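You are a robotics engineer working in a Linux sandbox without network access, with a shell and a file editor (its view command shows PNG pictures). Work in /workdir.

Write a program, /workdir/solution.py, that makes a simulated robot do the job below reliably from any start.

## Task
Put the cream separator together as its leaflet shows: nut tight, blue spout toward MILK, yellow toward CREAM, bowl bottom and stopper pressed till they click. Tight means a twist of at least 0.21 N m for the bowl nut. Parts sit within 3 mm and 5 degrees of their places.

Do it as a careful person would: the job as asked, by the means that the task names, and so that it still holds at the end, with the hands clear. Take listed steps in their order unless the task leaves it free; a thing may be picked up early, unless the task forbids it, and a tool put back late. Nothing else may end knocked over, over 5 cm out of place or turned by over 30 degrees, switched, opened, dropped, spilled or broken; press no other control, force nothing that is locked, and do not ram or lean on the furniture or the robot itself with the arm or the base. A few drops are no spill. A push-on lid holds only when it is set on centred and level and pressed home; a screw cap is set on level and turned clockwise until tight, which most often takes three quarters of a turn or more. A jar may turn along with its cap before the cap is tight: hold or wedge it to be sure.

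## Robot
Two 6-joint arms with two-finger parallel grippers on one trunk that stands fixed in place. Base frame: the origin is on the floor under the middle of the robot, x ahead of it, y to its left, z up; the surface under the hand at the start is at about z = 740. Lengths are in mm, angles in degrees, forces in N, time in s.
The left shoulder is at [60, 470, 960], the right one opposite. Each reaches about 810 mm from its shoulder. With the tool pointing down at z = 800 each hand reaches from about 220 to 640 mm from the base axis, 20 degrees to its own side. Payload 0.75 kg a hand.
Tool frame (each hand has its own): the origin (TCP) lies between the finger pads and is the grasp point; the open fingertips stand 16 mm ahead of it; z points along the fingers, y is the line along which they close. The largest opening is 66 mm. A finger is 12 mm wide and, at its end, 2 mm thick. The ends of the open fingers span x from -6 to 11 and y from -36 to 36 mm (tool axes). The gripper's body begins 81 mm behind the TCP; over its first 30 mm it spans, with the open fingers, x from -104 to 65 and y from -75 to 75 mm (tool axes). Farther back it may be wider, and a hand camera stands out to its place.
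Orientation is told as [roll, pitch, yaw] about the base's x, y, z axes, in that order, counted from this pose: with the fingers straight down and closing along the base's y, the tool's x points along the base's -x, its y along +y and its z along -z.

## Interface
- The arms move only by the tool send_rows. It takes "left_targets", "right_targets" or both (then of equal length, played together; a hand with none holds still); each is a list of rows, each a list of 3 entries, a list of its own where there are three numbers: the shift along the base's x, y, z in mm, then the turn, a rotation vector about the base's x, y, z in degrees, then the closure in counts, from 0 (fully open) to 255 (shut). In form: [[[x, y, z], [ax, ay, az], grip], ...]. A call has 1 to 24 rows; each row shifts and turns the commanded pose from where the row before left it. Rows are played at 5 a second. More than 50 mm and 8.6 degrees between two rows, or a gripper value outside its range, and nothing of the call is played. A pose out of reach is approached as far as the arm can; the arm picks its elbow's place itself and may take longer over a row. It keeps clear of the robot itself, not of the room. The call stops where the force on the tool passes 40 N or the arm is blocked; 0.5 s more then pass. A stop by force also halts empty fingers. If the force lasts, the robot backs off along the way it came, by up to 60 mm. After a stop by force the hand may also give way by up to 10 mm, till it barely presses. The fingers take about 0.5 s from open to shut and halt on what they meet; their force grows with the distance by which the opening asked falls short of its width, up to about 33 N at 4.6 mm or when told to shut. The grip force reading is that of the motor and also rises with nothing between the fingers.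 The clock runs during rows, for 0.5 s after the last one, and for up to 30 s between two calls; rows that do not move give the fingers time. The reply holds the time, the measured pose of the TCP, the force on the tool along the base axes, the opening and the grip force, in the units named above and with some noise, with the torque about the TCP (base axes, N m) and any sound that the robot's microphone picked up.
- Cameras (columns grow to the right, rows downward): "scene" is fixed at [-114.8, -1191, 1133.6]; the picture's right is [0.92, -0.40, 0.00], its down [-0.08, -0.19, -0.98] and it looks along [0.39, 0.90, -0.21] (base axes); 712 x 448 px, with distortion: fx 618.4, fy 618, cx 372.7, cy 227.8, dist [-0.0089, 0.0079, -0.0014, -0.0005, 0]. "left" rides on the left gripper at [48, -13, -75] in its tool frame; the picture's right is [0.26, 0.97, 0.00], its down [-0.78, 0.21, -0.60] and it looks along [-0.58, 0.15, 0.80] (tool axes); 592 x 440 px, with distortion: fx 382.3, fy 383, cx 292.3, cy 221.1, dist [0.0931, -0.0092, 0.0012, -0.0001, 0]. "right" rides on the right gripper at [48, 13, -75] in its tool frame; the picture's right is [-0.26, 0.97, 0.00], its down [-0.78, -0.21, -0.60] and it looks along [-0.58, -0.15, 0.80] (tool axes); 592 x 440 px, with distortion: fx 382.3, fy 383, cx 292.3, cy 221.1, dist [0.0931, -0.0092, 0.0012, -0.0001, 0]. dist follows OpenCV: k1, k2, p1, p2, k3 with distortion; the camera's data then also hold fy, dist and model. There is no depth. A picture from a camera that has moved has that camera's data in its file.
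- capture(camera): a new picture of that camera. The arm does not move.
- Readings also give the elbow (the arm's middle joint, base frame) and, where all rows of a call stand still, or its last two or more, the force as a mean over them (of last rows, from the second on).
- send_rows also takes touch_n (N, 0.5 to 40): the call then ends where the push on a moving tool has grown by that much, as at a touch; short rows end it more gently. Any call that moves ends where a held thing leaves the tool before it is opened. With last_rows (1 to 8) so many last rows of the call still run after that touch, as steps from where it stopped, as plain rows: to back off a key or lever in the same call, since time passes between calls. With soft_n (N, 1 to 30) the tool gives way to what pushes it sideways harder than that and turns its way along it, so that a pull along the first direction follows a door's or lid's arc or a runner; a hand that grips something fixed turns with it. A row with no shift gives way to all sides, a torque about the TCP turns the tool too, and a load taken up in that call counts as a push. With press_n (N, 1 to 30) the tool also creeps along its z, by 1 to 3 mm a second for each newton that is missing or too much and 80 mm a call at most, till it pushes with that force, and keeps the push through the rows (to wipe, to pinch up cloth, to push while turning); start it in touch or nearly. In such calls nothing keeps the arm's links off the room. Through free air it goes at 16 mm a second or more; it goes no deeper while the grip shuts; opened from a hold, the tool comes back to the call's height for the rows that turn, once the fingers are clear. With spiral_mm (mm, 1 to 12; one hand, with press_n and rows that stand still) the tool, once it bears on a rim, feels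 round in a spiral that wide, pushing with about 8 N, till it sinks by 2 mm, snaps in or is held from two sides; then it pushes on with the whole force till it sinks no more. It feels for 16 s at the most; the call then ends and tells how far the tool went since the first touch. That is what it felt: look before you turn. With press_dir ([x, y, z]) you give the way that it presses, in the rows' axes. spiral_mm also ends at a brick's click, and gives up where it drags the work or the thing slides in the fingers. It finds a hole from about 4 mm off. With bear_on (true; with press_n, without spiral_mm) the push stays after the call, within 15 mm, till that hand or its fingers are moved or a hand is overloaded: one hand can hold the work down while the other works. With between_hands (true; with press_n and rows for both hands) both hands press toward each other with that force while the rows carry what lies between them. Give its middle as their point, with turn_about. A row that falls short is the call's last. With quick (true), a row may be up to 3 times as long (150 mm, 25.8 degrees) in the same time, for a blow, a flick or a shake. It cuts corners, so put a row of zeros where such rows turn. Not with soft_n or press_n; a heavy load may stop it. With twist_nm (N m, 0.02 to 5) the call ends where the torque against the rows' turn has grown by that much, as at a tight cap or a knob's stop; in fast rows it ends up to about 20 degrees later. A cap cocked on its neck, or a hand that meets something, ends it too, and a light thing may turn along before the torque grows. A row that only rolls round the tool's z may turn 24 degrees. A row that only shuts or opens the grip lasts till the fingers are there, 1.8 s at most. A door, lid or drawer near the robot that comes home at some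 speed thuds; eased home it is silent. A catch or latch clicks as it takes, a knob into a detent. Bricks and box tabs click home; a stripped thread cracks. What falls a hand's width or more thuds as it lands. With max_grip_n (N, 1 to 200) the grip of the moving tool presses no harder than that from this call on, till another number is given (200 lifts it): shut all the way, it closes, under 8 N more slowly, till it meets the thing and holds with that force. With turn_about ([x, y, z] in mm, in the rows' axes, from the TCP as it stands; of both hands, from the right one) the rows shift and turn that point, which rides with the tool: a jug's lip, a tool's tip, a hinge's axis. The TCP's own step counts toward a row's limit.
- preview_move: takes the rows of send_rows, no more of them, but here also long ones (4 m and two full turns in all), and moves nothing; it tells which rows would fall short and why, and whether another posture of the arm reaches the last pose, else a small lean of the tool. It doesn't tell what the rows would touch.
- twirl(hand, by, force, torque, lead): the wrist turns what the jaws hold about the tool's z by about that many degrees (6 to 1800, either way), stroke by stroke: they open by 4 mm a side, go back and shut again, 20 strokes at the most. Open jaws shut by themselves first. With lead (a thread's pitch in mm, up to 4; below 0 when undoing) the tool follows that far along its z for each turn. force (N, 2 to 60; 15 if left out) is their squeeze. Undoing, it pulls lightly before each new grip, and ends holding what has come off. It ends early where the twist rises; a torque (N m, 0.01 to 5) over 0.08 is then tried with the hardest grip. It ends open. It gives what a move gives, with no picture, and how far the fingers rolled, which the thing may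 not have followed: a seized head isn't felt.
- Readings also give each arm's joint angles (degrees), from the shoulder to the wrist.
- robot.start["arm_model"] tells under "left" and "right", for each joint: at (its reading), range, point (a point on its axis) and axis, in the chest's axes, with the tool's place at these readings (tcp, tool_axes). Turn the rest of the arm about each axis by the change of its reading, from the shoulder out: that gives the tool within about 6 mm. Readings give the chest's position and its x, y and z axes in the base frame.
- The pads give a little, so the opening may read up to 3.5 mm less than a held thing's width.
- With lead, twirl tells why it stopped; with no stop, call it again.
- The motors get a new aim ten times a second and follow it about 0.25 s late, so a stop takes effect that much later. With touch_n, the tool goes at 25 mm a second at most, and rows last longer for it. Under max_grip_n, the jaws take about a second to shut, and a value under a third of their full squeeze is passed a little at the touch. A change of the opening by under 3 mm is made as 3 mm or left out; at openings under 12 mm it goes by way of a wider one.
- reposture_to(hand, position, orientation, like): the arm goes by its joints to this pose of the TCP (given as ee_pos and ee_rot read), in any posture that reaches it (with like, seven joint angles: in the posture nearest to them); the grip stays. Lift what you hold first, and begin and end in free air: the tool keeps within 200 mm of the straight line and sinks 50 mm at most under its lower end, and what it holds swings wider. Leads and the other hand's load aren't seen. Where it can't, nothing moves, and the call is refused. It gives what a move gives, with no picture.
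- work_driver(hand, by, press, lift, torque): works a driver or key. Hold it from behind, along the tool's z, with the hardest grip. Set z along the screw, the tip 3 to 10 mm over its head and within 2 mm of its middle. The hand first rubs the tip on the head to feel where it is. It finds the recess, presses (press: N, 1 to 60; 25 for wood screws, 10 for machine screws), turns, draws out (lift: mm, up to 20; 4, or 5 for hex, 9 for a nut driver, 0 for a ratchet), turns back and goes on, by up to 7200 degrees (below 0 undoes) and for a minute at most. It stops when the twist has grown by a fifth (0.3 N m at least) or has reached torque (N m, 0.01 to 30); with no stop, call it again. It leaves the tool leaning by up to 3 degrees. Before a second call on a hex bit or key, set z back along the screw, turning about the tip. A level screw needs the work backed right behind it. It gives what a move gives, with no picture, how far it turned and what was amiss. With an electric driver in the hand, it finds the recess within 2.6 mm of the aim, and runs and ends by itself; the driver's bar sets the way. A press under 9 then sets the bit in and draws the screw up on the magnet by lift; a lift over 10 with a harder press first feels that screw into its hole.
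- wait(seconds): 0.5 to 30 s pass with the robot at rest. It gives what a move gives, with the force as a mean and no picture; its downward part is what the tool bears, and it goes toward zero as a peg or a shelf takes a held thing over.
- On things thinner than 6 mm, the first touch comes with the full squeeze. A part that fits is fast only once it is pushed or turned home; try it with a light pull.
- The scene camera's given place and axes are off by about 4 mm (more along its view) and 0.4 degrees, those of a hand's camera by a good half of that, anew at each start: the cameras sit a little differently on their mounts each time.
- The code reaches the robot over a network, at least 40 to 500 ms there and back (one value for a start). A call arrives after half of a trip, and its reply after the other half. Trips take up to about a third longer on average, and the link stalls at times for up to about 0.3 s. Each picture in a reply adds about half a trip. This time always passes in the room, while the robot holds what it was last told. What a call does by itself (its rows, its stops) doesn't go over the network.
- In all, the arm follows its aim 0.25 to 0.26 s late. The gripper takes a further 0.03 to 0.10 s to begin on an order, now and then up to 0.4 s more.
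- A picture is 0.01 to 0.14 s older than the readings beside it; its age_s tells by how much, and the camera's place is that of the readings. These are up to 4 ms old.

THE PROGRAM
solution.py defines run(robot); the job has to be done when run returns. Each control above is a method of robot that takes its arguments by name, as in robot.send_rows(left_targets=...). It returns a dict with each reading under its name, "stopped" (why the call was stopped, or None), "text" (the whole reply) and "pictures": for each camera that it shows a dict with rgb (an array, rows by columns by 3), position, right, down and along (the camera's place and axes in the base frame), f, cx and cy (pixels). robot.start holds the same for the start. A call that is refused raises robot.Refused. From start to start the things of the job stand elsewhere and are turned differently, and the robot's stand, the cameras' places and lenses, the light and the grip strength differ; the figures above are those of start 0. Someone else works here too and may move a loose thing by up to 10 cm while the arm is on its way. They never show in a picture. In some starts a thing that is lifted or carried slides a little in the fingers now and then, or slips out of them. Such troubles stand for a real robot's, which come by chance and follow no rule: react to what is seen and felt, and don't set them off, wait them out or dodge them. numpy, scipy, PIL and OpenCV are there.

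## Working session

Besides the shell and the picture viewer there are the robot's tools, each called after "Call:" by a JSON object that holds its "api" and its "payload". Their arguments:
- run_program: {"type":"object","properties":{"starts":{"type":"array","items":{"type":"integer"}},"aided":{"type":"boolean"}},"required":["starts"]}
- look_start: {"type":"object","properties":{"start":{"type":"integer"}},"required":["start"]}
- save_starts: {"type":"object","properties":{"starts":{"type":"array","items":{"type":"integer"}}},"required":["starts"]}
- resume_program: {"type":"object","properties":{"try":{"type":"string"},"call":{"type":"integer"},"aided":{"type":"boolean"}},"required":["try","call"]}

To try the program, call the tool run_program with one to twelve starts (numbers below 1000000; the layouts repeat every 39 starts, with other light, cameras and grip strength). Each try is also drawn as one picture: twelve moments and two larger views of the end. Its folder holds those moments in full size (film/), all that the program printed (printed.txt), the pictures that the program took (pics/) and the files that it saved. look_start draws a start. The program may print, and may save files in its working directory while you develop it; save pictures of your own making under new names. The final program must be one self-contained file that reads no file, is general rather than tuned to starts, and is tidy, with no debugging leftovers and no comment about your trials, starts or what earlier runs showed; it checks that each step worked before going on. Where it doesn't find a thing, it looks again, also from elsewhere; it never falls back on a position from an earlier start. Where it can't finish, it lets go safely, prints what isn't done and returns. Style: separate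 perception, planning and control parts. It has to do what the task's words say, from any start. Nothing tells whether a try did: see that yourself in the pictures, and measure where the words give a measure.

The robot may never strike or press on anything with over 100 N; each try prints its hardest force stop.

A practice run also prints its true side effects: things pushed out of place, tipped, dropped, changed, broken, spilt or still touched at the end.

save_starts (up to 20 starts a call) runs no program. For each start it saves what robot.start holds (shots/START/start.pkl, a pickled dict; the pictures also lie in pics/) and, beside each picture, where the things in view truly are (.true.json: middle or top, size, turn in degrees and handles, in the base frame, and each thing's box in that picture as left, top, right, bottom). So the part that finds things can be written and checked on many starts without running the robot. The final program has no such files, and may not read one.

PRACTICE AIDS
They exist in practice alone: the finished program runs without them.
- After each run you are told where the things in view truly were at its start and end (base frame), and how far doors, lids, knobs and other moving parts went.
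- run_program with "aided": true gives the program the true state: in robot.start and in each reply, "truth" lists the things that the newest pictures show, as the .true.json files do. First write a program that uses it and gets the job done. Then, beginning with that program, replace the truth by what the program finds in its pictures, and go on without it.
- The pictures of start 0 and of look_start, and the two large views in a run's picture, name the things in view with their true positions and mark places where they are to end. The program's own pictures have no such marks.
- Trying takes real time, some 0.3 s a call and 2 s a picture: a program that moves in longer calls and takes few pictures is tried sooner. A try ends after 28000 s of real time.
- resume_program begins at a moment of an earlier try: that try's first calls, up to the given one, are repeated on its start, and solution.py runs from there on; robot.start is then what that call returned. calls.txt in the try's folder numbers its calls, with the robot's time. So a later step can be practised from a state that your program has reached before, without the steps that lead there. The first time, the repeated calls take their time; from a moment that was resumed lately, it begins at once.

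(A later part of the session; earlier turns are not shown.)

```bash
cd /workdir; cat src/20_pictures.py
```

```text
# ======================================================================================
# Perception: one picture
# ======================================================================================

def camera_pose(data):
    return pose(data["position"], orthonormal(np.array([data["right"], data["down"], data["along"]]).T))


def sample(image, pixels):
    """The image's values at places between its pixels."""
    flat = np.nan_to_num(pixels.reshape(-1, 2)).astype(np.float32)
    sheet = np.resize(flat, (len(flat) // 1024 + 1, 1024, 2))
    values = cv2.remap(image, sheet, None, cv2.INTER_LINEAR, borderMode=cv2.BORDER_CONSTANT)
    return values.reshape(-1, *image.shape[2:])[:len(flat)].reshape(*pixels.shape[:-1], *image.shape[2:])


def grain(tone, usable, blur):
    """Per pixel: how clear an edge is there, up to 1, times the cosine and sine of twice its normal's angle."""
    dx, dy = cv2.Sobel(tone, -1, 1, 0) / 8, cv2.Sobel(tone, -1, 0, 1) / 8
    tensor = np.dstack([(dx * dx - dy * dy).sum(2), 2 * (dx * dy).sum(2)])
    tensor *= (usable / (np.linalg.norm(tensor, axis=2) + 25))[..., None]
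    return cv2.GaussianBlur(tensor, (0, 0), blur)


class Camera:
    """A hand camera: its lens, its place as the robot tells it, and its true place in the hand frame."""

    def __init__(self, model, data, tool):
        self.model = model
        self.focal, self.centre = np.array([data["f"], data["fy"]]), np.array([data["cx"], data["cy"]])
        self.distortion = data["dist"]
        self.told = inverse(tool) @ camera_pose(data)
        self.mount = inverse(FINGERTIPS) @ self.told

    def pixels(self, points):
        """Where points of the camera's frame show in the picture."""
        k1, k2, p1, p2, _ = self.distortion
        depth = np.maximum(points[..., 2], 1.0)
        x, y = points[..., 0] / depth, points[..., 1] / depth
        r = np.minimum(x * x + y * y, 3)
        k = 1 + k1 * r + k2 * r * r
        return np.stack([x * k + 2 * p1 * x * y + p2 * (r + 2 * x * x),
                         y * k + 2 * p2 * x * y + p1 * (r + 2 * y * y)], axis=-1) * self.focal + self.centre

    def find_mount(self, pictures):
        """Sets the camera's place by the fingers, in the mean of pictures that were taken with one opening."""
        mean = Picture(self, np.mean([p.rgb for p in pictures], axis=0), pictures[0].q, None)
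        hand, fingers = self.model.hand_pose(mean.q), finger_shape(pictures[0].opening)
        found = mean.fit(fingers, hand, spread(3, 3, 0.3, 0.3), twist_grid(*[steps(13, 1)] * 3))
        if found is None or found.support < 0.5:
            raise Trouble("a hand camera doesn't show its fingers")
        self.mount = inverse(found.relative)


@dataclass
class Sighting:
    """A shape's pose as one picture shows it, with the weight of that along the base frame's axes."""
    camera: Camera
    q: np.ndarray
    relative: np.ndarray
    weight: np.ndarray
    support: float
    share: float
    colour: np.ndarray = None

    @property
    def in_hand(self):
        return self.camera.mount @ self.relative

    @property
    def pose(self):
        return self.camera.model.hand_pose(self.q) @ self.in_hand


class Picture:
    def __init__(self, camera, rgb, q, opening):
        self.camera, self.rgb, self.q, self.opening = camera, rgb.astype(np.float32), q, opening
        self.tone = cv2.GaussianBlur(16 * np.sqrt(self.rgb + 8), (0, 0), 0.7)

    @classmethod
    def read(cls, camera, data, opening):
        q = camera.model.read_joints(camera_pose(data) @ inverse(camera.told))
        return cls(camera, data["rgb"], q, opening)

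    @property
    def eye(self):
        return self.camera.model.hand_pose(self.q) @ self.camera.mount

    @cached_property
    def usable(self):
        """1 where neither the fingers nor the picture's border are."""
        mask = np.ones(self.rgb.shape[:2], np.uint8)
        if self.opening is not None:
            for tip, root in apply(inverse(self.camera.mount), finger_corners(self.opening)):
                corners = np.concatenate([tip + (root - tip) * s for s in np.linspace(0, 1, 12)])
                pixels = self.camera.pixels(corners[corners[:, 2] > 8])
                cv2.fillConvexPoly(mask, cv2.convexHull(np.rint(pixels).astype(np.int32)), 0)
        return cv2.erode(mask, np.ones((7, 7)), borderValue=0).astype(np.float32)

    @cached_property
    def grain(self):
        return grain(self.tone, self.usable, 1.2)

    def pixels(self, points):
        return self.camera.pixels(apply(inverse(self.eye), points))

    def shows(self, points, others=()):
        """Which points are in the picture and not behind a finger or one of the other things."""
        eye = self.eye[:3, 3]
        seen = sample(self.usable, self.pixels(points)) > 0.5
        for other in others:
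            if seen.any():
                local = inverse(other.pose)
                seen[seen] = ~other.shape.hides(apply(local, points[seen]), apply(local, eye))
        return seen

    def _trace(self, points, directions, relative):
        """Pixels and edge normals of a contour, for one or many poses in the camera's frame."""
        pixels = self.camera.pixels(apply(relative, points))
        along = unit(self.camera.pixels(apply(relative, points + 0.2 * directions)) - pixels)
        return pixels, along[..., ::-1] * [1, -1]

    def agreement(self, points, directions, poses):
        """For each pose, how well the picture's edges run along the contour."""
        if len(poses) > 500:
            return np.concatenate([self.agreement(points, directions, half) for half in np.array_split(poses, 2)])
        pixels, normals = self._trace(points, directions, inverse(self.eye) @ poses)
        field = sample(self.grain, pixels)
        x, y = normals[..., 0], normals[..., 1]
        return (field[..., 0] * (x * x - y * y) + field[..., 1] * 2 * x * y).mean(axis=-1)

    def _edges(self, pixels, normals, window):
        """The offset along each normal, and the clearness, of the best edge within the window."""
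        offsets = np.arange(-window - 1, window + 1.01, 0.5)
        line, along = pixels[:, None] + offsets[:, None] * normals[:, None], normals[:, None, ::-1] * [1, -1]
        left, middle, right = (sample(self.tone, line + k * along) for k in (-1, 0, 1))
        profile = (left + middle + right) / 3
        slope = np.linalg.norm(profile[:, 2:] - profile[:, :-2], axis=2)
        before, here, after = slope[:, :-2], slope[:, 1:-1], slope[:, 2:]
        sideways = np.linalg.norm(right - left, axis=2)[:, 2:-2] / 2
        clear = ((here >= after) & (here > before)) * here ** 2 / (here ** 2 + 4 * sideways ** 2 + 36)
        best = np.arange(len(pixels)), (clear * np.exp(-2 * (offsets[2:-2] / window) ** 2)).argmax(axis=1)
        peak = 0.25 * (before - after)[best] / np.minimum((before - 2 * here + after)[best], -1e-6)
        return offsets[2:-2][best[1]] + np.clip(peak, -0.5, 0.5), clear[best]

    def contour(self, shape, at, spacing, others=None, **which):
        """The shape's contour with points some pixels apart, and the share of it that the picture shows."""
        eye = apply(inverse(at), self.eye[:3, 3])
        step = spacing * np.linalg.norm(eye - [0, 0, shape.height / 2]) / self.camera.focal[0]
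        points, directions = shape.contour(eye, step, **which)
        seen = self.shows(apply(at, points), others or ())
        if others is None:
            return points, directions, seen.mean()
        return points[seen], directions[seen], seen.mean()

    def fit(self, shape, guess, spread, tries=None, others=(), **which):
        """Lays a shape's contour on the picture's edges, from the best of the tried twists of the guess.

        The spread says how far the truth may be from that. Returns None where too little is in view.
        """
        if tries is not None:
            points, directions, _ = self.contour(shape, guess, 9, **which)
            poses = nudged(guess, tries)
            guess = poses[self.agreement(points, directions, poses).argmax()]
        at, eye = guess, self.eye
        prior = np.diag(1 / np.square(spread))
        for windows in ((4, 4, 3), (3, 2.5, 2.5)):
            points, directions, share = self.contour(shape, at, 3, others, **which)
            if len(points) < 12:
                return None
            for window in windows:
                relative = inverse(eye) @ at
                pixels, normals = self._trace(points, directions, relative)
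                offsets, clear = self._edges(pixels, normals, window)
                seen = apply(relative, points)
                scaled = normals * self.camera.focal / seen[:, 2:]
                push = np.c_[scaled, -(scaled * seen[:, :2]).sum(1) / seen[:, 2]] @ eye[:3, :3].T
                rows = np.c_[push, np.cross(points @ at[:3, :3].T, push)]
                trust = clear / (1 + (offsets / (0.22 * window)) ** 2)
                weight = rows.T @ (trust[:, None] * rows)
                pull = rows.T @ (trust * offsets) - prior @ difference(at, guess)
                at = nudged(at, np.linalg.solve(weight + prior, pull))
        support = float(np.mean(clear / (1 + (offsets / 0.9) ** 4)))
        return Sighting(self.camera, self.q, inverse(eye) @ at, weight, support, share)

    def colour(self, points):
        """The median colour at those of the points that the picture shows, or None."""
        points = points[self.shows(points)]
        return np.median(sample(self.rgb, self.pixels(points)), axis=0) if len(points) > 2 else None


class Plan:
    """A picture redrawn as its camera would see it if it looked straight down: level circles are round in it."""

    SIZE = 448

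    def __init__(self, picture):
        eye = picture.eye
        self.eye, self.height = eye[:3, 3], eye[2, 3] - TABLE
        self.cell = self.height / 260
        middle = self.eye[:2] + eye[:2, 2] * self.height / max(-eye[2, 2], 0.5)
        self.corner = middle - self.cell * self.SIZE / 2
        self.cells = np.dstack(np.meshgrid(*[np.arange(self.SIZE)] * 2)).astype(np.float32)
        self.pixels = picture.pixels(np.dstack([self.corner + self.cell * self.cells, np.full([self.SIZE] * 2, TABLE)]))
        field = grain(sample(picture.tone, self.pixels), sample(picture.usable, self.pixels), 0.8)
        across, down = np.meshgrid(*[2 * np.pi * fft.fftfreq(self.SIZE)] * 2)
        self.wave = np.hypot(across, down).astype(np.float32)
        self.spectrum = (fft.fft2(field[..., 0] + 1j * field[..., 1])
                         * np.exp(-2j * np.arctan2(down, across))).astype(np.complex64)

    def at_height(self, image, z):
        """An image of the plan, sampled where the points at height z above the table's cells show."""
        eye, scale = (self.eye[:2] - self.corner) / self.cell, self.height / (self.height - z)
        return sample(image, eye + (self.cells - eye) * scale)

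    def circle(self, radius, z):
        """For each cell: how well the edges run along a circle at that height above it."""
        phase = np.arange(0, 4.5, 0.002) * radius * self.height / (self.height - z) / self.cell
        kernel = special.jv(2, phase).astype(np.float32)[np.rint(self.wave / 0.002).astype(int)]
        return self.at_height(np.ascontiguousarray(-fft.ifft2(self.spectrum * kernel).real), z)

    def peaks(self, score, least, count):
        """The places of a score's highest peaks."""
        rows, columns = np.nonzero((score == cv2.dilate(score, np.ones((15, 15)))) & (score > least))
        best = np.argsort(-score[rows, columns])[:count]
        return self.corner + self.cell * np.c_[columns, rows][best]
```

```bash
cd /workdir; cat src/25_scene.py
```

```text
# ======================================================================================
# Perception: finding the parts, and the arms' errors with them
# ======================================================================================

@dataclass(frozen=True)
class Kind:
    """How a thing is known: by its clearest circles, and by the colour along one more; each is (radius, height)."""
    count: int
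    circles: tuple
    paint: tuple
    colour: object = lambda r, g, b: True
    support: float = 0.55


KINDS = {
    "base": Kind(1, ((48, 66), (50.1, 57.9), (55.9, 57.9), (11.9, 68.9)), (53, 58), lambda r, g, b: b < r),
    "bottom": Kind(1, ((35.8, 19), (37.7, 16), (43, 8), (43, 0)), (25, 19), lambda r, g, b: g > 0.7 * r),
    "ring": Kind(1, ((38.3, 9.3), (43.4, 9.3)), (41, 4.9), lambda r, g, b: g < 0.6 * r),
    "disc": Kind(4, ((32.9, 0), (13.5, 22), (10.4, 22)), (26, 6.3)),
    "hood": Kind(1, ((41.9, 33.9), (18, 65), (10.6, 65)), (31, 43.5), lambda r, g, b: g > 0.65 * r),
    "nut": Kind(1, ((15.8, 14), (6.1, 14)), (11, 14)),
    "blue": Kind(1, ((45.8, 65), (49.1, 65), (54.9, 58)), (52.5, 58), lambda r, g, b: b > 0.95 * r),
    "yellow": Kind(1, ((45.8, 53), (49.1, 53), (54.9, 46)), (52.5, 46), lambda r, g, b: b < 0.8 * g and g > 0.65 * r),
    "chamber": Kind(1, ((55, 12.9), (27.1, 39), (25.4, 39)), (42, 13), lambda r, g, b: b > 0.45 * r),
    "float": Kind(1, ((22, 9.7), (22, 0), (5.9, 24)), (15, 9.8), lambda r, g, b: g < 0.62 * r),
    "can": Kind(1, ((64.9, 78), (62.4, 78)), (25, 16)),
    "holder": Kind(1, ((24, 22), (6.6, 22)), (15, 22), lambda r, g, b: g > 0.58 * r),
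    "stopper": Kind(1, (), (9.3, 78), lambda r, g, b: r < 130, support=0.46),
}

ALL_ROUND = np.arange(0, 360, 0.75) * DEG
KNOB = 78.0
STOPPER_RESTS = ((9.5, 91.3), (17.0, 84.5))
LYING_STOPPER = Shape(edges=[[(x0 - KNOB, side * r0, 0), (x1 - KNOB, side * r1, 0)] for side in (-1, 1)
                             for r0, x0, r1, x1 in ((9.2, 87, 9.2, 68), (4, 66, 4, 21), (6, 14, 6, 4), (0, 88, 8, 88))])


def circle_points(radius, z, count=24):
    angles = np.linspace(0, 2 * np.pi, count, endpoint=False)
    return np.c_[radius * np.cos(angles), radius * np.sin(angles), np.full(count, z)]


def axis_difference(a, b):
    """The twist that nudges b's origin and axis onto a's."""
    return np.concatenate([a[..., :3, 3] - b[..., :3, 3], np.cross(b[..., :3, 2], a[..., :3, 2])], axis=-1)


class Thing:
    """A thing at one place, with what is known of that place beforehand and the sightings of it there."""

    def __init__(self, kind, at, doubt):
        self.kind, self.shape = kind, SHAPES[kind]
        self.pose, self.anchor, self.doubt = at, at, doubt
        self.sightings = []
        self.placed = False

    @classmethod
    def on_table(cls, kind, at):
        if kind == "stopper":
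            level = aimed(at, unit(at[:3, 2] * [1, 1, 0]))
            return cls(kind, pose(np.r_[at[:2, 3], TABLE + 10], level), spread(50, 3, 5, 20))
        upright = pose(np.r_[at[:2, 3], TABLE + (4.5 if kind == "ring" else 0)], aimed(at, UP))
        return cls(kind, upright, spread(50, 5, 1) if kind == "ring" else spread(50, 0.1, 0.05))

    @property
    def place(self):
        return self.pose[:3, 3]

    @property
    def evidence(self):
        return sum((seen.support - 0.4) * seen.share for seen in self.sightings)


def stopper_guesses(picture, plan):
    """Poses of a lying stopper whose knob would be one of the dark, colourless spots."""
    red, _, blue = cv2.split(cv2.GaussianBlur(picture.rgb, (0, 0), 1.5))
    dull = np.clip((190 - red - 2 * np.abs(red - blue)) / 70, 0, 1) * np.clip(6 * blue / (red + 1) - 1.6, 0, 1)
    dull = plan.at_height(sample(dull * picture.usable, plan.pixels), 12)
    spot, around = (cv2.GaussianBlur(dull, (0, 0), size / plan.cell) for size in (4, 14))
    points, directions = LYING_STOPPER.contour(np.zeros(3), 4)
    tries = twist_grid(steps(6, 1.5), steps(6, 1.5), about_z=np.arange(0, 360, 2.5) * DEG)
    for place in plan.peaks(spot - around, 0.15, 4):
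        poses = nudged(pose(np.r_[place, TABLE + 12]), tries)
        scores = picture.agreement(points, directions, poses)
        scores += 0.6 * sample(spot, (poses[:, :2, 3] - plan.corner) / plan.cell)
        for height, tilt in STOPPER_RESTS if scores.max() > 0.45 else ():
            knob = poses[scores.argmax()]
            knob = nudged(knob, np.r_[(knob[:3, 3] - plan.eye) * (12 - height) / plan.height, 0, 0, 0])
            yield from knob @ turn(2, steps(6, 3) * DEG) @ turn(1, tilt * DEG) @ shift(z=-KNOB)


def detect(picture, kinds, rough, known=()):
    """The things of these kinds that stand on the table in the picture, as (kind, sighting).

    With rough, the camera's pose is still some millimetres and degrees off.
    """
    plan, found = Plan(picture), []
    for kind in kinds:
        looks, shape = KINDS[kind], SHAPES[kind]
        if kind == "stopper":
            guesses, doubt, tries = stopper_guesses(picture, plan), spread(5, 8, 3, 5) if rough else spread(5, 1.5, 1.5, 5), None
        else:
            score = np.mean([plan.circle(*circle) for circle in looks.circles], axis=0)
            guesses = [Thing.on_table(kind, pose(np.r_[place, 0])).pose
                       for place in plan.peaks(score, 0.17, looks.count + 2)]
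            doubt = spread(5, 8, 3) if rough else spread(5, 5 if kind == "ring" else 1.5, 0.7)
        for guess in guesses:
            if kind != "stopper":
                ray = (guess[:3, 3] - plan.eye) / -plan.height
                tries = twist_grid(*[steps(1.5, 1.5)] * 2, steps(12 if rough else 4.5 * (kind == "ring"), 1.5))
                tries[:, :2] += tries[:, 2:3] * ray[:2]
            seen = picture.fit(shape, guess, doubt, tries, known, edges=False)
            if seen is not None and seen.support > looks.support:
                seen.colour = picture.colour(apply(seen.pose, circle_points(*looks.paint)))
                if seen.colour is not None and looks.colour(*seen.colour):
                    found.append((kind, seen))
    accepted, standing = [], list(known)
    for kind, seen in sorted(found, key=lambda f: -f[1].support - 0.002 * SHAPES[f[0]].radius):
        points, _, share = picture.contour(SHAPES[kind], seen.pose, 6, standing, edges=False)
        points = apply(seen.pose, points)
        if share > 0.4 and all(np.percentile(other.shape.distance(apply(inverse(other.pose), points)), 10) > 0
                               for other in standing):
            accepted.append((kind, seen))
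            standing.append(Thing(kind, seen.pose, None))
    return accepted


def best_turn(shape, at, pictures, turns):
    """The pose turned about its axis so that the edges of its blocks fit best, and how well they then do."""
    points, directions = shape.contour(np.array([0, 0, 1e5]), 3, rims=False)
    poses = at @ turn(2, turns)
    scores = np.array([picture.agreement(points, directions, poses) for picture in pictures])
    best = (np.maximum(scores, 0) ** 2).sum(axis=0).argmax()
    return poses[best], scores[:, best].max()


def milk_heading(base, pictures):
    """The way that the label's blue arrow points: square to the line of the base's two tabs. None if not seen."""
    at, _ = best_turn(base.shape, base.pose, pictures, np.arange(0, 180, 0.5) * DEG)
    blueness = {}
    for angle in np.array([41, 139, -41, -139]) * DEG:
        arrow = np.array([[50.3 * np.cos(a), 50.3 * np.sin(a), z]
                          for a in angle + steps(1, 1) * DEG for z in (21, 22, 23)])
        for picture in pictures:
            points = apply(at, arrow)
            facing = unit(picture.eye[:3, 3] - points[4]) @ (at[:3, :3] @ [np.cos(angle), np.sin(angle), 0])
            if facing > 0.2 and picture.shows(points, [base]).all():
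                red, _, blue = picture.colour(points)
                blueness[angle] = max(blueness.get(angle, 0), blue / red * (red < 130))
    angle = max(blueness, key=blueness.get, default=None)
    return None if blueness.get(angle, 0) < 0.62 else heading(at[:3, 1] * np.sign(angle))


def find_leaflet(base, pictures):
    """The leaflet that stands behind the base, by its foot and its slanting sides."""
    at = pose(base.place + [200, 0, 0])
    for edges, tries in (([[(0, -170, 1), (0, 170, 1)]], twist_grid(steps(70, 2), about_z=steps(12, 0.5) * DEG)),
                         ([[(0, y, 1), (80, y, 158)] for y in (-210, 210)], twist_grid(y=steps(90, 2)))):
        poses = nudged(at, tries)
        contour = Shape(edges=edges).contour(np.zeros(3), 8)
        at = poses[sum(np.maximum(picture.agreement(*contour, poses), 0) ** 2 for picture in pictures).argmax()]
    return Thing("leaflet", at, None)


class Scene:
    """What stands where. Every sighting also serves to work out the arms' errors."""

    FLOOR = np.diag(spread(0.2, 0.3, 0.25, 0.25) ** 2)

    def __init__(self, cameras):
        self.cameras = cameras
        self.things = []
        self.former = []
        self.fixtures = []

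    def all_of(self, kind):
        return [thing for thing in self.things if thing.kind == kind]

    def remove(self, thing):
        if thing in self.things:
            self.things.remove(thing)
            self.former.append(thing)

    def missing(self):
        return [kind for kind, looks in KINDS.items() if len(self.all_of(kind)) < looks.count]

    def take_in(self, picture, kinds, rough=False):
        """Adds the things of these kinds that the picture shows."""
        for kind, seen in detect(picture, kinds, rough, [thing for thing in self.things if thing.kind not in kinds]):
            near = [thing for thing in self.all_of(kind)
                    if np.linalg.norm((thing.place - seen.pose[:3, 3])[:2]) < (45 if rough else 10)]
            if not near:
                near.append(Thing.on_table(kind, seen.pose))
                self.things += near
            near[0].sightings.append(seen)

    def sight(self, picture, thing, held=(), reach=3.0):
        """Fits a thing near where it is thought to be."""
        others = [other for other in [*self.things, *held] if other is not thing
                  and np.linalg.norm(other.place - thing.place) < 350]
        tries = twist_grid(*[steps(reach, reach / 4)] * 2)
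        return picture.fit(thing.shape, thing.pose, spread(3, 2, 1, 3), tries, others, edges=False)

    def check(self, picture, held=()):
        """Adds the picture's sightings of the known things; returns those that should show in it but don't."""
        gone = []
        for thing in self.things:
            middle = apply(inverse(picture.eye) @ thing.pose, np.array([0, 0, thing.shape.height / 2]))
            if 40 < middle[2] < 450 and np.hypot(*middle[:2]) < middle[2] + thing.shape.radius:
                seen = self.sight(picture, thing, held)
                if seen is not None and seen.share > 0.15 and seen.support > KINDS[thing.kind].support - 0.05:
                    thing.sightings.append(seen)
                elif seen is not None and seen.share > 0.6 and seen.support < 0.35:
                    gone.append(thing)
        return gone

    def keep_best(self):
        self.things = [thing for kind, looks in KINDS.items()
                       for thing in sorted(self.all_of(kind), key=lambda t: -t.evidence)[:looks.count]]

    def survey(self, pictures):
        """Finds all things anew: first roughly, then with the arms' errors known from that."""
        for rough in (True, False):
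            self.things = []
            for picture in pictures:
                self.take_in(picture, KINDS, rough)
            self.keep_best()
            self.adjust(12)
        for thing in self.all_of("blue") + self.all_of("yellow"):
            thing.pose, _ = best_turn(thing.shape, thing.pose, pictures, ALL_ROUND)

    def adjust(self, rounds=4):
        """Fits the arms' errors and the things' poses to all sightings."""
        things = [thing for thing in self.things + self.former if thing.sightings]
        size = len(ArmModel.SPREAD)
        first = size * len(self.cameras)
        prior = 1 / np.concatenate([ArmModel.SPREAD] * len(self.cameras) + [t.doubt for t in things]) ** 2
        for done in range(rounds):
            normal = np.diag(prior)
            pull = -prior * np.concatenate([camera.model.errors for camera in self.cameras]
                                           + [axis_difference(t.pose, t.anchor) for t in things])
            for n, camera in enumerate(self.cameras):
                pairs = [(k, seen) for k, thing in enumerate(things) for seen in thing.sightings
                         if seen.camera is camera]
                if not pairs:
                    continue
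                q = np.array([seen.q for _, seen in pairs])
                poses = camera.model.hand_pose(q) @ np.array([seen.in_hand for _, seen in pairs])
                twists = camera.model.error_twists(q)
                twists[..., :3] += np.cross(twists[..., 3:], poses[:, None, :3, 3])
                for (k, seen), at, twist in zip(pairs, poses, twists):
                    miss = axis_difference(at, things[k].pose)
                    weight = seen.weight @ np.linalg.inv(3 * np.eye(6) + self.FLOOR @ seen.weight)
                    weight = weight / (1 + miss @ weight @ miss / (12 * 3.0 ** max(rounds - 5 - done, 0)))
                    rows = np.c_[twist.T, -np.eye(6)]
                    columns = np.r_[n * size:(n + 1) * size, first + 6 * k:first + 6 * k + 6]
                    normal[np.ix_(columns, columns)] += rows.T @ weight @ rows
                    pull[columns] -= rows.T @ weight @ miss
            step = np.linalg.solve(normal, pull)
            for camera, change in zip(self.cameras, step[:first].reshape(-1, size)):
                camera.model.errors += change
            for thing, change in zip(things, step[first:].reshape(-1, 6)):
                axis = thing.pose[:3, 2]
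                thing.pose = nudged(thing.pose, np.r_[change[:3], change[3:] - (change[3:] @ axis) * axis])
```

```bash
cd /workdir; cat src/30_planning.py src/35_job.py
```

```text
# ======================================================================================
# Planning: grips, views and routes
# ======================================================================================

@dataclass(frozen=True)
class Grip:
    """How a part is taken: by its wall at a radius, or (radius 0) across its axis.

    The fingertips go down to the height tip and the fingers' middle crosses the part at the height middle.
    The hand comes in with the opening wide, finds the part to measure width, and lets go with narrow.
    """
    radius: float
    tip: float
    middle: float
    width: float
    wide: float
    narrow: float


GRIPS = {
    "bottom": Grip(0, 42, 54, 19.8, 44, 36),
    "ring": Grip(40.85, 1.2, 3.5, 5.1, 22, 13),
    "disc": Grip(0, 15, 19, 27, 48, 38),
    "hood": Grip(0, 55.5, 60.5, 36, 56, 48),
    "nut": Grip(0, 3.5, 8.5, 31.6, 52, 44),
    "blue": Grip(47.7, 59, 62.5, 3.8, 22, 12),
    "yellow": Grip(47.7, 47, 50.5, 3.8, 22, 12),
    "chamber": Grip(0, 21, 30, 55.2, 66, 66),
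    "float": Grip(0, 12, 18, 11.8, 32, 20),
    "can": Grip(63.65, 60, 70, 2.5, 24, 14),
    "stopper": Grip(0, 4.5, KNOB, 18.4, 34, 30),
}
STEM_GRIPS = (Grip(0, 4.5, 54, 8, 24, 20), Grip(0, 4.5, 34, 8, 24, 20))

TURNS = np.arange(0, 360, 10) * DEG
APPROACH = 60.0


@dataclass(eq=False)
class Hold:
    """The hand's pose on a part."""
    cost: float
    hand: np.ndarray
    grip: Grip


@cache
def holds(kind):
    grip = GRIPS[kind]
    if kind == "stopper":
        ways = [(abs(tilt - 50) / 30, grip, tilt) for tilt in (40, 45, 50, 55, 60, 65, 70, 80, 90, 100, 110, 120)]
        ways += [(2 + abs(tilt - 90) / 30, stem, tilt) for stem in STEM_GRIPS for tilt in (60, 75, 90, 105, 120)]
        return [Hold(cost, shift(z=grip.middle) @ pointing_down(0, tilt * DEG) @ turn(2, roll) @ shift(z=grip.tip), grip)
                for cost, grip, tilt in ways for roll in (0, np.pi)]
    found = []
    for tilt in np.array([0, 5, -5, 10, -10, 15, -15, 20, -20, 25, 30, 35, 40, 45]) * DEG:
        depth = (grip.middle - grip.tip - 3.0 * abs(np.sin(tilt))) / np.cos(tilt)
        for side in (1, -1) if grip.radius else (0,):
            hand = shift(0, side * grip.radius, grip.middle) @ pointing_down(0, tilt) @ shift(z=depth)
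            cost = abs(tilt) / (25 * DEG) + (tilt / (20 * DEG)) ** 2
            found += [Hold(cost, turn(2, angle) @ hand, grip) for angle in (TURNS if SHAPES[kind].blocks else [0])]
    return found


@cache
def hand_points(opening):
    """Points over the fingers, the camera and the gripper's body, and the room that each needs about it."""
    levels = np.array([0, 0.04, 0.08, 0.13, 0.2, 0.3, 0.4, 0.55, 0.7, 0.85, 1, 1.25])[:, None, None]
    fingers = np.concatenate([tip + (root - tip) * levels for tip, root in finger_corners(opening)])
    fingers = np.concatenate([fingers, (fingers + np.roll(fingers, 1, axis=1)) / 2]).reshape(-1, 3)
    body = twist_grid(np.linspace(-103, 56, 8), np.linspace(-70, 70, 7), [-102, -130])[:, :3]
    body = np.vstack([body, twist_grid([35, 55], [-25, 0, 25], -90)[:, :3]])
    wrist = twist_grid(z=[-160, -190, -216])[:, :3]
    return (np.vstack([fingers, body, wrist]),
            np.r_[np.zeros(len(fingers)), np.full(len(body), 8.0), np.full(len(wrist), 48.0)])


@cache
def part_points(kind):
    shape = SHAPES[kind]
    points = [circle_points(r, z, int(8 + r / 3)) for r, z in shape.outline[:-1]]
    points += [twist_grid(np.linspace(*block[:2], 4), block[2:4], block[4:6])[:, :3] for block in shape.blocks]
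    return np.vstack(points)


def strain(model, q):
    """The cost of postures: high near a joint's end and with the forearm rolled, infinite out of reach."""
    room = model.room(q) / DEG
    cost = np.maximum(1 - room / 22, 0) ** 2 * 3 + np.nan_to_num(q[..., 3] / (75 * DEG)) ** 2
    return np.where(room > 4, cost + np.nan_to_num(q[..., 5] / (200 * DEG)) ** 2, np.inf)


def cheapest(costs, extra):
    """The index and total of the least cost, where extra(index) is worked out only while it can matter."""
    best, least = None, np.inf
    for index in np.argsort(costs):
        if costs[index] >= least:
            break
        total = costs[index] + extra(index)
        if total < least:
            best, least = index, total
    return best, least


def squeeze(gap, least, ample):
    """The cost of passing something by this gap."""
    return np.inf if gap < least else 3 * max(1 - (gap - least) / (ample - least), 0) ** 2


def closely(gap):
    """What a gap counts as where the fingers are meant to come close."""
    return np.minimum(5.5 + 4 * gap, gap + 8)


@dataclass(eq=False)
class Goal:
    """Where a part is to go, from how far above it comes down, and whether its turn about its axis matters."""
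    pose: np.ndarray
    above: float
    keyed: bool


@dataclass
class Carry:
    """One arm's way to take a part to a goal: the hand's poses on the part as it lies and as it ends."""
    cost: float
    side: str
    grip: Grip
    pick: np.ndarray
    place: np.ndarray


class Planner:
    """Plans among a set of things. A load is a held part's kind and its pose in the hand frame."""

    def __init__(self, cameras, things):
        self.cameras = cameras
        self.things = list(things)
        self.ends = {}

    def changed(self, without=(), added=()):
        return Planner(self.cameras, [thing for thing in self.things if thing not in without] + list(added))

    def gaps(self, side, q, opening, load=None, close=()):
        """For each posture, the least distance of arm and load from anything. The close things may come nearer."""
        model = self.cameras[side].model
        points, needs = hand_points(round(opening))
        if load is not None:
            carried = apply(load[1], part_points(load[0]))
            points, needs = np.vstack([points, carried]), np.r_[needs, np.zeros(len(carried))]
        forearm = apply(model.frames(q)[3], twist_grid(z=-np.arange(40, 280, 40))[:, :3])
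        points = np.concatenate([apply(model.hand_pose(q), points), forearm], axis=1)
        needs = np.r_[needs, np.full(forearm.shape[1], 40.0)]
        x, y, z = np.moveaxis(points, -1, 0)
        gaps = np.minimum(closely(z - TABLE) if close else z - TABLE, np.maximum(x - 175, z - 836))
        gaps = np.minimum(gaps, np.maximum(np.hypot(x - model.shoulder[0], np.abs(y) - abs(model.shoulder[1])) - 95,
                                           z - 1010))
        for thing in self.things:
            middle = apply(thing.pose, np.array([0, 0, thing.shape.height / 2]))
            reach = np.hypot(thing.shape.radius, thing.shape.height / 2) + 40 + needs
            near = ((points - middle) ** 2).sum(axis=-1) < reach ** 2
            if near.any():
                distance = thing.shape.distance(apply(inverse(thing.pose), points[near]))
                gaps[near] = np.minimum(gaps[near], closely(distance) if thing in close else distance)
        return (gaps - needs).min(axis=1)

    def _best_turn(self, side, part, hand, turns, moves, opening, close):
        """The cheapest turn of a hold about the part's axis, where the hand also makes the moves from it."""
        model = self.cameras[side].model
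        q = model.joints(np.stack([move(part @ turn(2, turns) @ hand) for move in moves], axis=1))
        smooth = np.abs(np.diff(q, axis=1)).max(axis=(1, 2)) < 60 * DEG
        costs = np.where(smooth, strain(model, q).max(axis=1), np.inf)
        index, cost = cheapest(costs, lambda k: squeeze(self.gaps(side, q[k], opening, close=close).min(), 4, 9))
        return (None if index is None else turn(2, turns[index]) @ hand), cost

    def pick(self, side, thing, hold):
        turns = np.zeros(1) if thing.shape.blocks else TURNS
        if thing.kind == "stopper":
            turns = heading(thing.pose[2, :2]) + np.pi + steps(15, 5) * DEG
        moves = [lambda hand: shift(z=20) @ hand] + [lambda hand, back=back: hand @ shift(z=-back)
                                                     for back in (0, 15, 35, APPROACH)]
        close = [thing] + [other for other in self.things if other.kind == "rest" and thing.kind == "ring"]
        return self._best_turn(side, thing.pose, hold.hand, turns, moves, hold.grip.wide, close)

    def place(self, side, kind, goal, hold):
        turns = np.zeros(1) if goal.keyed else TURNS
        if kind == "stopper" and goal.pose[2, 2] < 0.5:
            turns = heading(goal.pose[2, :2]) + np.pi + steps(15, 5) * DEG
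        moves = [lambda hand, up=up: shift(z=up * goal.above) @ hand for up in (1, 0.6, 0.3, 0)]
        moves += [lambda hand, back=back: hand @ shift(z=-back) for back in (20, 45)]
        final = Thing(kind, goal.pose, None)
        close = [thing for thing in self.things if thing.placed] + [final]
        return self._best_turn(side, goal.pose, hold.hand, turns, moves, hold.grip.narrow, close)

    def carry(self, thing, goal, sides=HANDS):
        """The best way for one arm to take the thing to the goal, or None."""
        options = list(itertools.product(sides, holds(thing.kind)))
        rest = self.changed(without=[thing])
        if thing not in self.things:
            self.things.append(thing)
        plan = {thing: lambda side, hold: self.pick(side, thing, hold),
                goal: lambda side, hold: rest.place(side, thing.kind, goal, hold)}
        carries = {}

        def extra(index):
            side, hold = options[index]
            for end in sorted(plan, key=lambda end: (end, side, hold) not in self.ends):
                if (end, side, hold) not in self.ends:
                    self.ends[end, side, hold] = plan[end](side, hold)
                if self.ends[end, side, hold][0] is None:
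                    return np.inf
            (pick, pick_cost), (place, place_cost) = (self.ends[end, side, hold] for end in plan)
            carries[index] = Carry(hold.cost + pick_cost + place_cost, side, hold.grip, pick, place)
            return pick_cost + place_cost

        return carries.get(cheapest([hold.cost for _, hold in options], extra)[0])

    def pick_cost(self, thing):
        """The cost of the best way to take the thing at all."""
        options = list(itertools.product(HANDS, holds(thing.kind)))
        return cheapest([hold.cost for _, hold in options], lambda k: self.pick(options[k][0], thing, options[k][1])[1])[1]

    def free_spots(self, thing, area):
        """Poses in which the thing could be set down within the area's outline, well clear of all else."""
        x, y = (np.arange(low, high, 30.0) for low, high in zip(area.min(axis=(0, 1)), area.max(axis=(0, 1))))
        places = [np.r_[p, TABLE] for p in itertools.product(x, y) if cv2.pointPolygonTest(area, p, False) > 0]
        middle = apply(thing.pose, np.array([0, 0, thing.shape.height / 2]))
        centred = shift(*-middle[:2], -TABLE) @ thing.pose
        turns = TURNS[::3] if thing.shape.blocks or thing.kind == "stopper" else np.zeros(1)
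        spots = (np.array([pose(place) for place in places])[:, None] @ turn(2, turns) @ centred).reshape(-1, 4, 4)
        points, room = apply(spots, part_points(thing.kind)), np.full(len(spots), np.inf)
        for other in self.things:
            if other is not thing:
                room = np.minimum(room, other.shape.distance(apply(inverse(other.pose), points)).min(axis=1))
        return spots[room > 22], room[room > 22]

    def _ease(self, side, kind, poses):
        """A quick guess, with nothing in the way, at the cost of taking hold of a part at each of these poses."""
        model = self.cameras[side].model
        hands = np.array([hold.hand for hold in holds(kind)])
        costs = np.array([hold.cost for hold in holds(kind)])
        if kind == "stopper":
            poses = poses @ turn(2, np.arctan2(poses[:, 2, 1], poses[:, 2, 0]) + np.pi)
        elif SHAPES[kind].blocks:
            hands, costs = hands[::7], costs[::7]
        else:
            hands, costs = (turn(2, TURNS[::3])[:, None] @ hands).reshape(-1, 4, 4), np.tile(costs, len(TURNS[::3]))
        return (strain(model, model.joints(poses[:, None] @ hands @ shift(z=-APPROACH))) + costs).min(axis=1)

    def relay(self, thing, goal, area, later):
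        """The best spot to set a thing down, from where it can go to the goal by the later planner.

        Returns the cost of both ways, the spot and the carry to it; or None.
        """
        spots, room = self.changed(added=later.things).free_spots(thing, area)
        ease = {side: self._ease(side, thing.kind, spots) for side in HANDS}
        first = {side: self._ease(side, thing.kind, thing.pose[None])[0] for side in HANDS}
        second = {side: self._ease(side, thing.kind, goal.pose[None])[0] if thing.kind != "stopper" else 0
                  for side in HANDS}
        guess = (np.min([ease[side] + first[side] for side in HANDS], axis=0)
                 + np.min([ease[side] + second[side] for side in HANDS], axis=0)
                 + 2 * np.maximum(1 - room / 90, 0) + np.linalg.norm(spots[:, :3, 3] - thing.place, axis=1) / 600)
        later, found = later.changed(without=[thing]), []
        for attempt in range(14):
            index = guess.argmin()
            if not np.isfinite(guess[index]) or (found and attempt > 3):
                break
            spot, moved = Goal(spots[index], 35, bool(thing.shape.blocks)), Thing(thing.kind, spots[index], None)
            guess += 2.5 * np.exp(-(np.linalg.norm((spots - spot.pose)[:, :3] * [40, 40, 40, 1], axis=(1, 2)) / 70) ** 2)
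            onward = later.carry(moved, goal)
            later.things.remove(moved)
            there = onward and self.carry(thing, spot)
            if there:
                found.append((there.cost + onward.cost, spot, there))
        return min(found, key=lambda option: option[0], default=None)

    def route(self, side, start, end, opening, load=None):
        """Postures that lead from start to end clear of everything."""
        model = self.cameras[side].model
        ends = self.gaps(side, np.array([start, end]), opening, load)
        routes = [[end]]
        for lift, tuck in itertools.product((30, 70, 120, 180, 250, 330), (1, 0.8, 0.55)):
            hands = model.hand_pose(np.array([start, end]))
            level = hands[:, 2, 3].min() + lift
            up, down = (self._raised(model, hand, level, 1) for hand in hands)
            inner = [self._raised(model, hand, level, tuck) for hand in hands] if tuck < 1 else []
            routes += [[up, *inner, down, end], [up, *inner[:1], end], [*inner[1:], down, end]]
        routes = [np.array([start, *route]) for route in routes]
        routes = [route for route in routes if (model.room(route[1:-1]) > 2 * DEG).all()]
        lengths = [np.linalg.norm(np.diff(route, axis=0) * [3, 3, 2, 1, 1, 0.5], axis=1).sum() for route in routes]

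        def extra(index):
            q = np.vstack([np.linspace(a, b, int(np.abs((b - a) * [3, 3, 2, 1, 1, 0.7]).max() / (4 * DEG)) + 2)
                           for a, b in zip(routes[index], routes[index][1:])])
            tips = model.hand_pose(q)[:, :3, 3]
            eased = np.min([gap + 0.25 * np.linalg.norm(tips - tip, axis=1) - 2
                            for gap, tip in zip(ends, tips[[0, -1]])], axis=0)
            return 4 * squeeze((self.gaps(side, q, opening, load) - np.minimum(eased, 24)).min(), -10, 0)

        index, _ = cheapest(lengths, extra)
        if index is None:
            raise Trouble(f"the {side} arm has no clear way")
        return routes[index][1:]

    @staticmethod
    def _raised(model, hand, level, tuck):
        """The posture with the hand raised to a level, and drawn in as far as asked or needed."""
        wrist = apply(hand, np.array([0, 0, -model.tool - FINGERTIPS[2, 3]])) - model.shoulder
        height = wrist[2] + max(level - hand[2, 3], 0)
        out = np.hypot(*wrist[:2])
        farthest = np.sqrt(max(max(np.linalg.norm(wrist), 575) ** 2 - height ** 2, 0))
        scale = min(max(tuck, min(270 / out, 1)), farthest / out)
        return model.joints(shift(*(wrist[:2] * (scale - 1)), height - wrist[2]) @ hand)

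    def view(self, postures, point, distance, shun=(), side_on=UP):
        """The side and posture for a good look at a point, from the arms' postures; not from near the shunned places."""
        options = []
        for side, start in postures.items():
            camera = self.cameras[side]
            lens = camera.mount[:3, 3]
            ray = unit([-10, 0, 0] - lens)
            facing = inverse(aimed(np.eye(4), -ray))
            slants = np.array([np.eye(4)] + [turn(2, a) @ turn(1, s * DEG) for a in TURNS[::4] for s in (15, 30, 50)])
            frames = (pose(point) @ slants @ shift(z=distance))[:, None] @ turn(2, TURNS[::2])
            frames = frames.reshape(-1, 4, 4)
            q = camera.model.joints(frames @ facing @ pose(-lens))
            costs = strain(camera.model, q) + 12 * (1 - frames[:, :3, 2] @ side_on) + 0.3 * np.abs(q - start).sum(axis=1)
            for place in shun:
                costs += 3 * np.exp(-((frames[:, :3, 3] - place) ** 2).sum(axis=1) / 90 ** 2)
            options += [(cost, side, posture, frame[:3, 3]) for cost, posture, frame in zip(costs, q, frames)
                        if np.isfinite(cost)]
        patch = point + np.vstack([circle_points(25, 0, 8), np.zeros(3)])

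        def extra(index):
            _, side, q, eye = options[index]
            hidden = np.zeros(len(patch), bool)
            for thing in self.things:
                local = inverse(thing.pose)
                if 20 < np.linalg.norm((thing.place - point)[:2]) < 200:
                    hidden |= thing.shape.hides(apply(local, patch), apply(local, eye))
            return 5 * hidden.mean() + squeeze(self.gaps(side, q[None], 66)[0], 15, 30)

        index, _ = cheapest([option[0] for option in options], extra)
        return None if index is None else options[index][1:3]


# ======================================================================================
# Planning: the leaflet's steps
# ======================================================================================

@dataclass(frozen=True)
class Step:
    """A part, the kind that it fits onto, and the heights of its foot above the table.

    It begins to fit closely at entry and is home at seat; it is let go by drop above that.
    """
    name: str
    kind: str
    onto: str
    seat: float
    entry: float
    drop: float = 0.0
    clicks: bool = False


STEPS = (
    Step("bowl bottom", "bottom", "base", 69, 83, clicks=True),
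    Step("rubber ring", "ring", "bottom", 77, 89, drop=10.5),
    Step("first steel disc", "disc", "bottom", 90, 133),
    Step("second steel disc", "disc", "bottom", 98, 133),
    Step("third steel disc", "disc", "bottom", 106, 133),
    Step("brass disc", "disc", "bottom", 114, 133),
    Step("bowl hood", "hood", "bottom", 82, 90),
    Step("bowl nut", "nut", "bottom", 147, 161),
    Step("blue spout", "blue", "base", 58, 67),
    Step("yellow spout", "yellow", "blue", 116, 123),
    Step("float chamber", "chamber", "yellow", 162, 169),
    Step("float", "float", "chamber", 175, 201),
    Step("milk can", "can", "chamber", 188, 201),
    Step("stopper", "stopper", "can", 203, 218, clicks=True),
)


def seat_of(step, base, milk):
    """The goal of a step's part on the base, whose label points to MILK along the heading milk."""
    earlier = STEPS[:STEPS.index(step)]
    top = max([base.shape.height] + [other.seat + SHAPES[other.kind].height for other in earlier])
    at = pose(base.place + (step.seat + step.drop) * UP, turn(2, milk + np.pi * (step.kind == "yellow")))
    return Goal(at, top + 14 - step.seat - step.drop, keyed=bool(SHAPES[step.kind].blocks))
```

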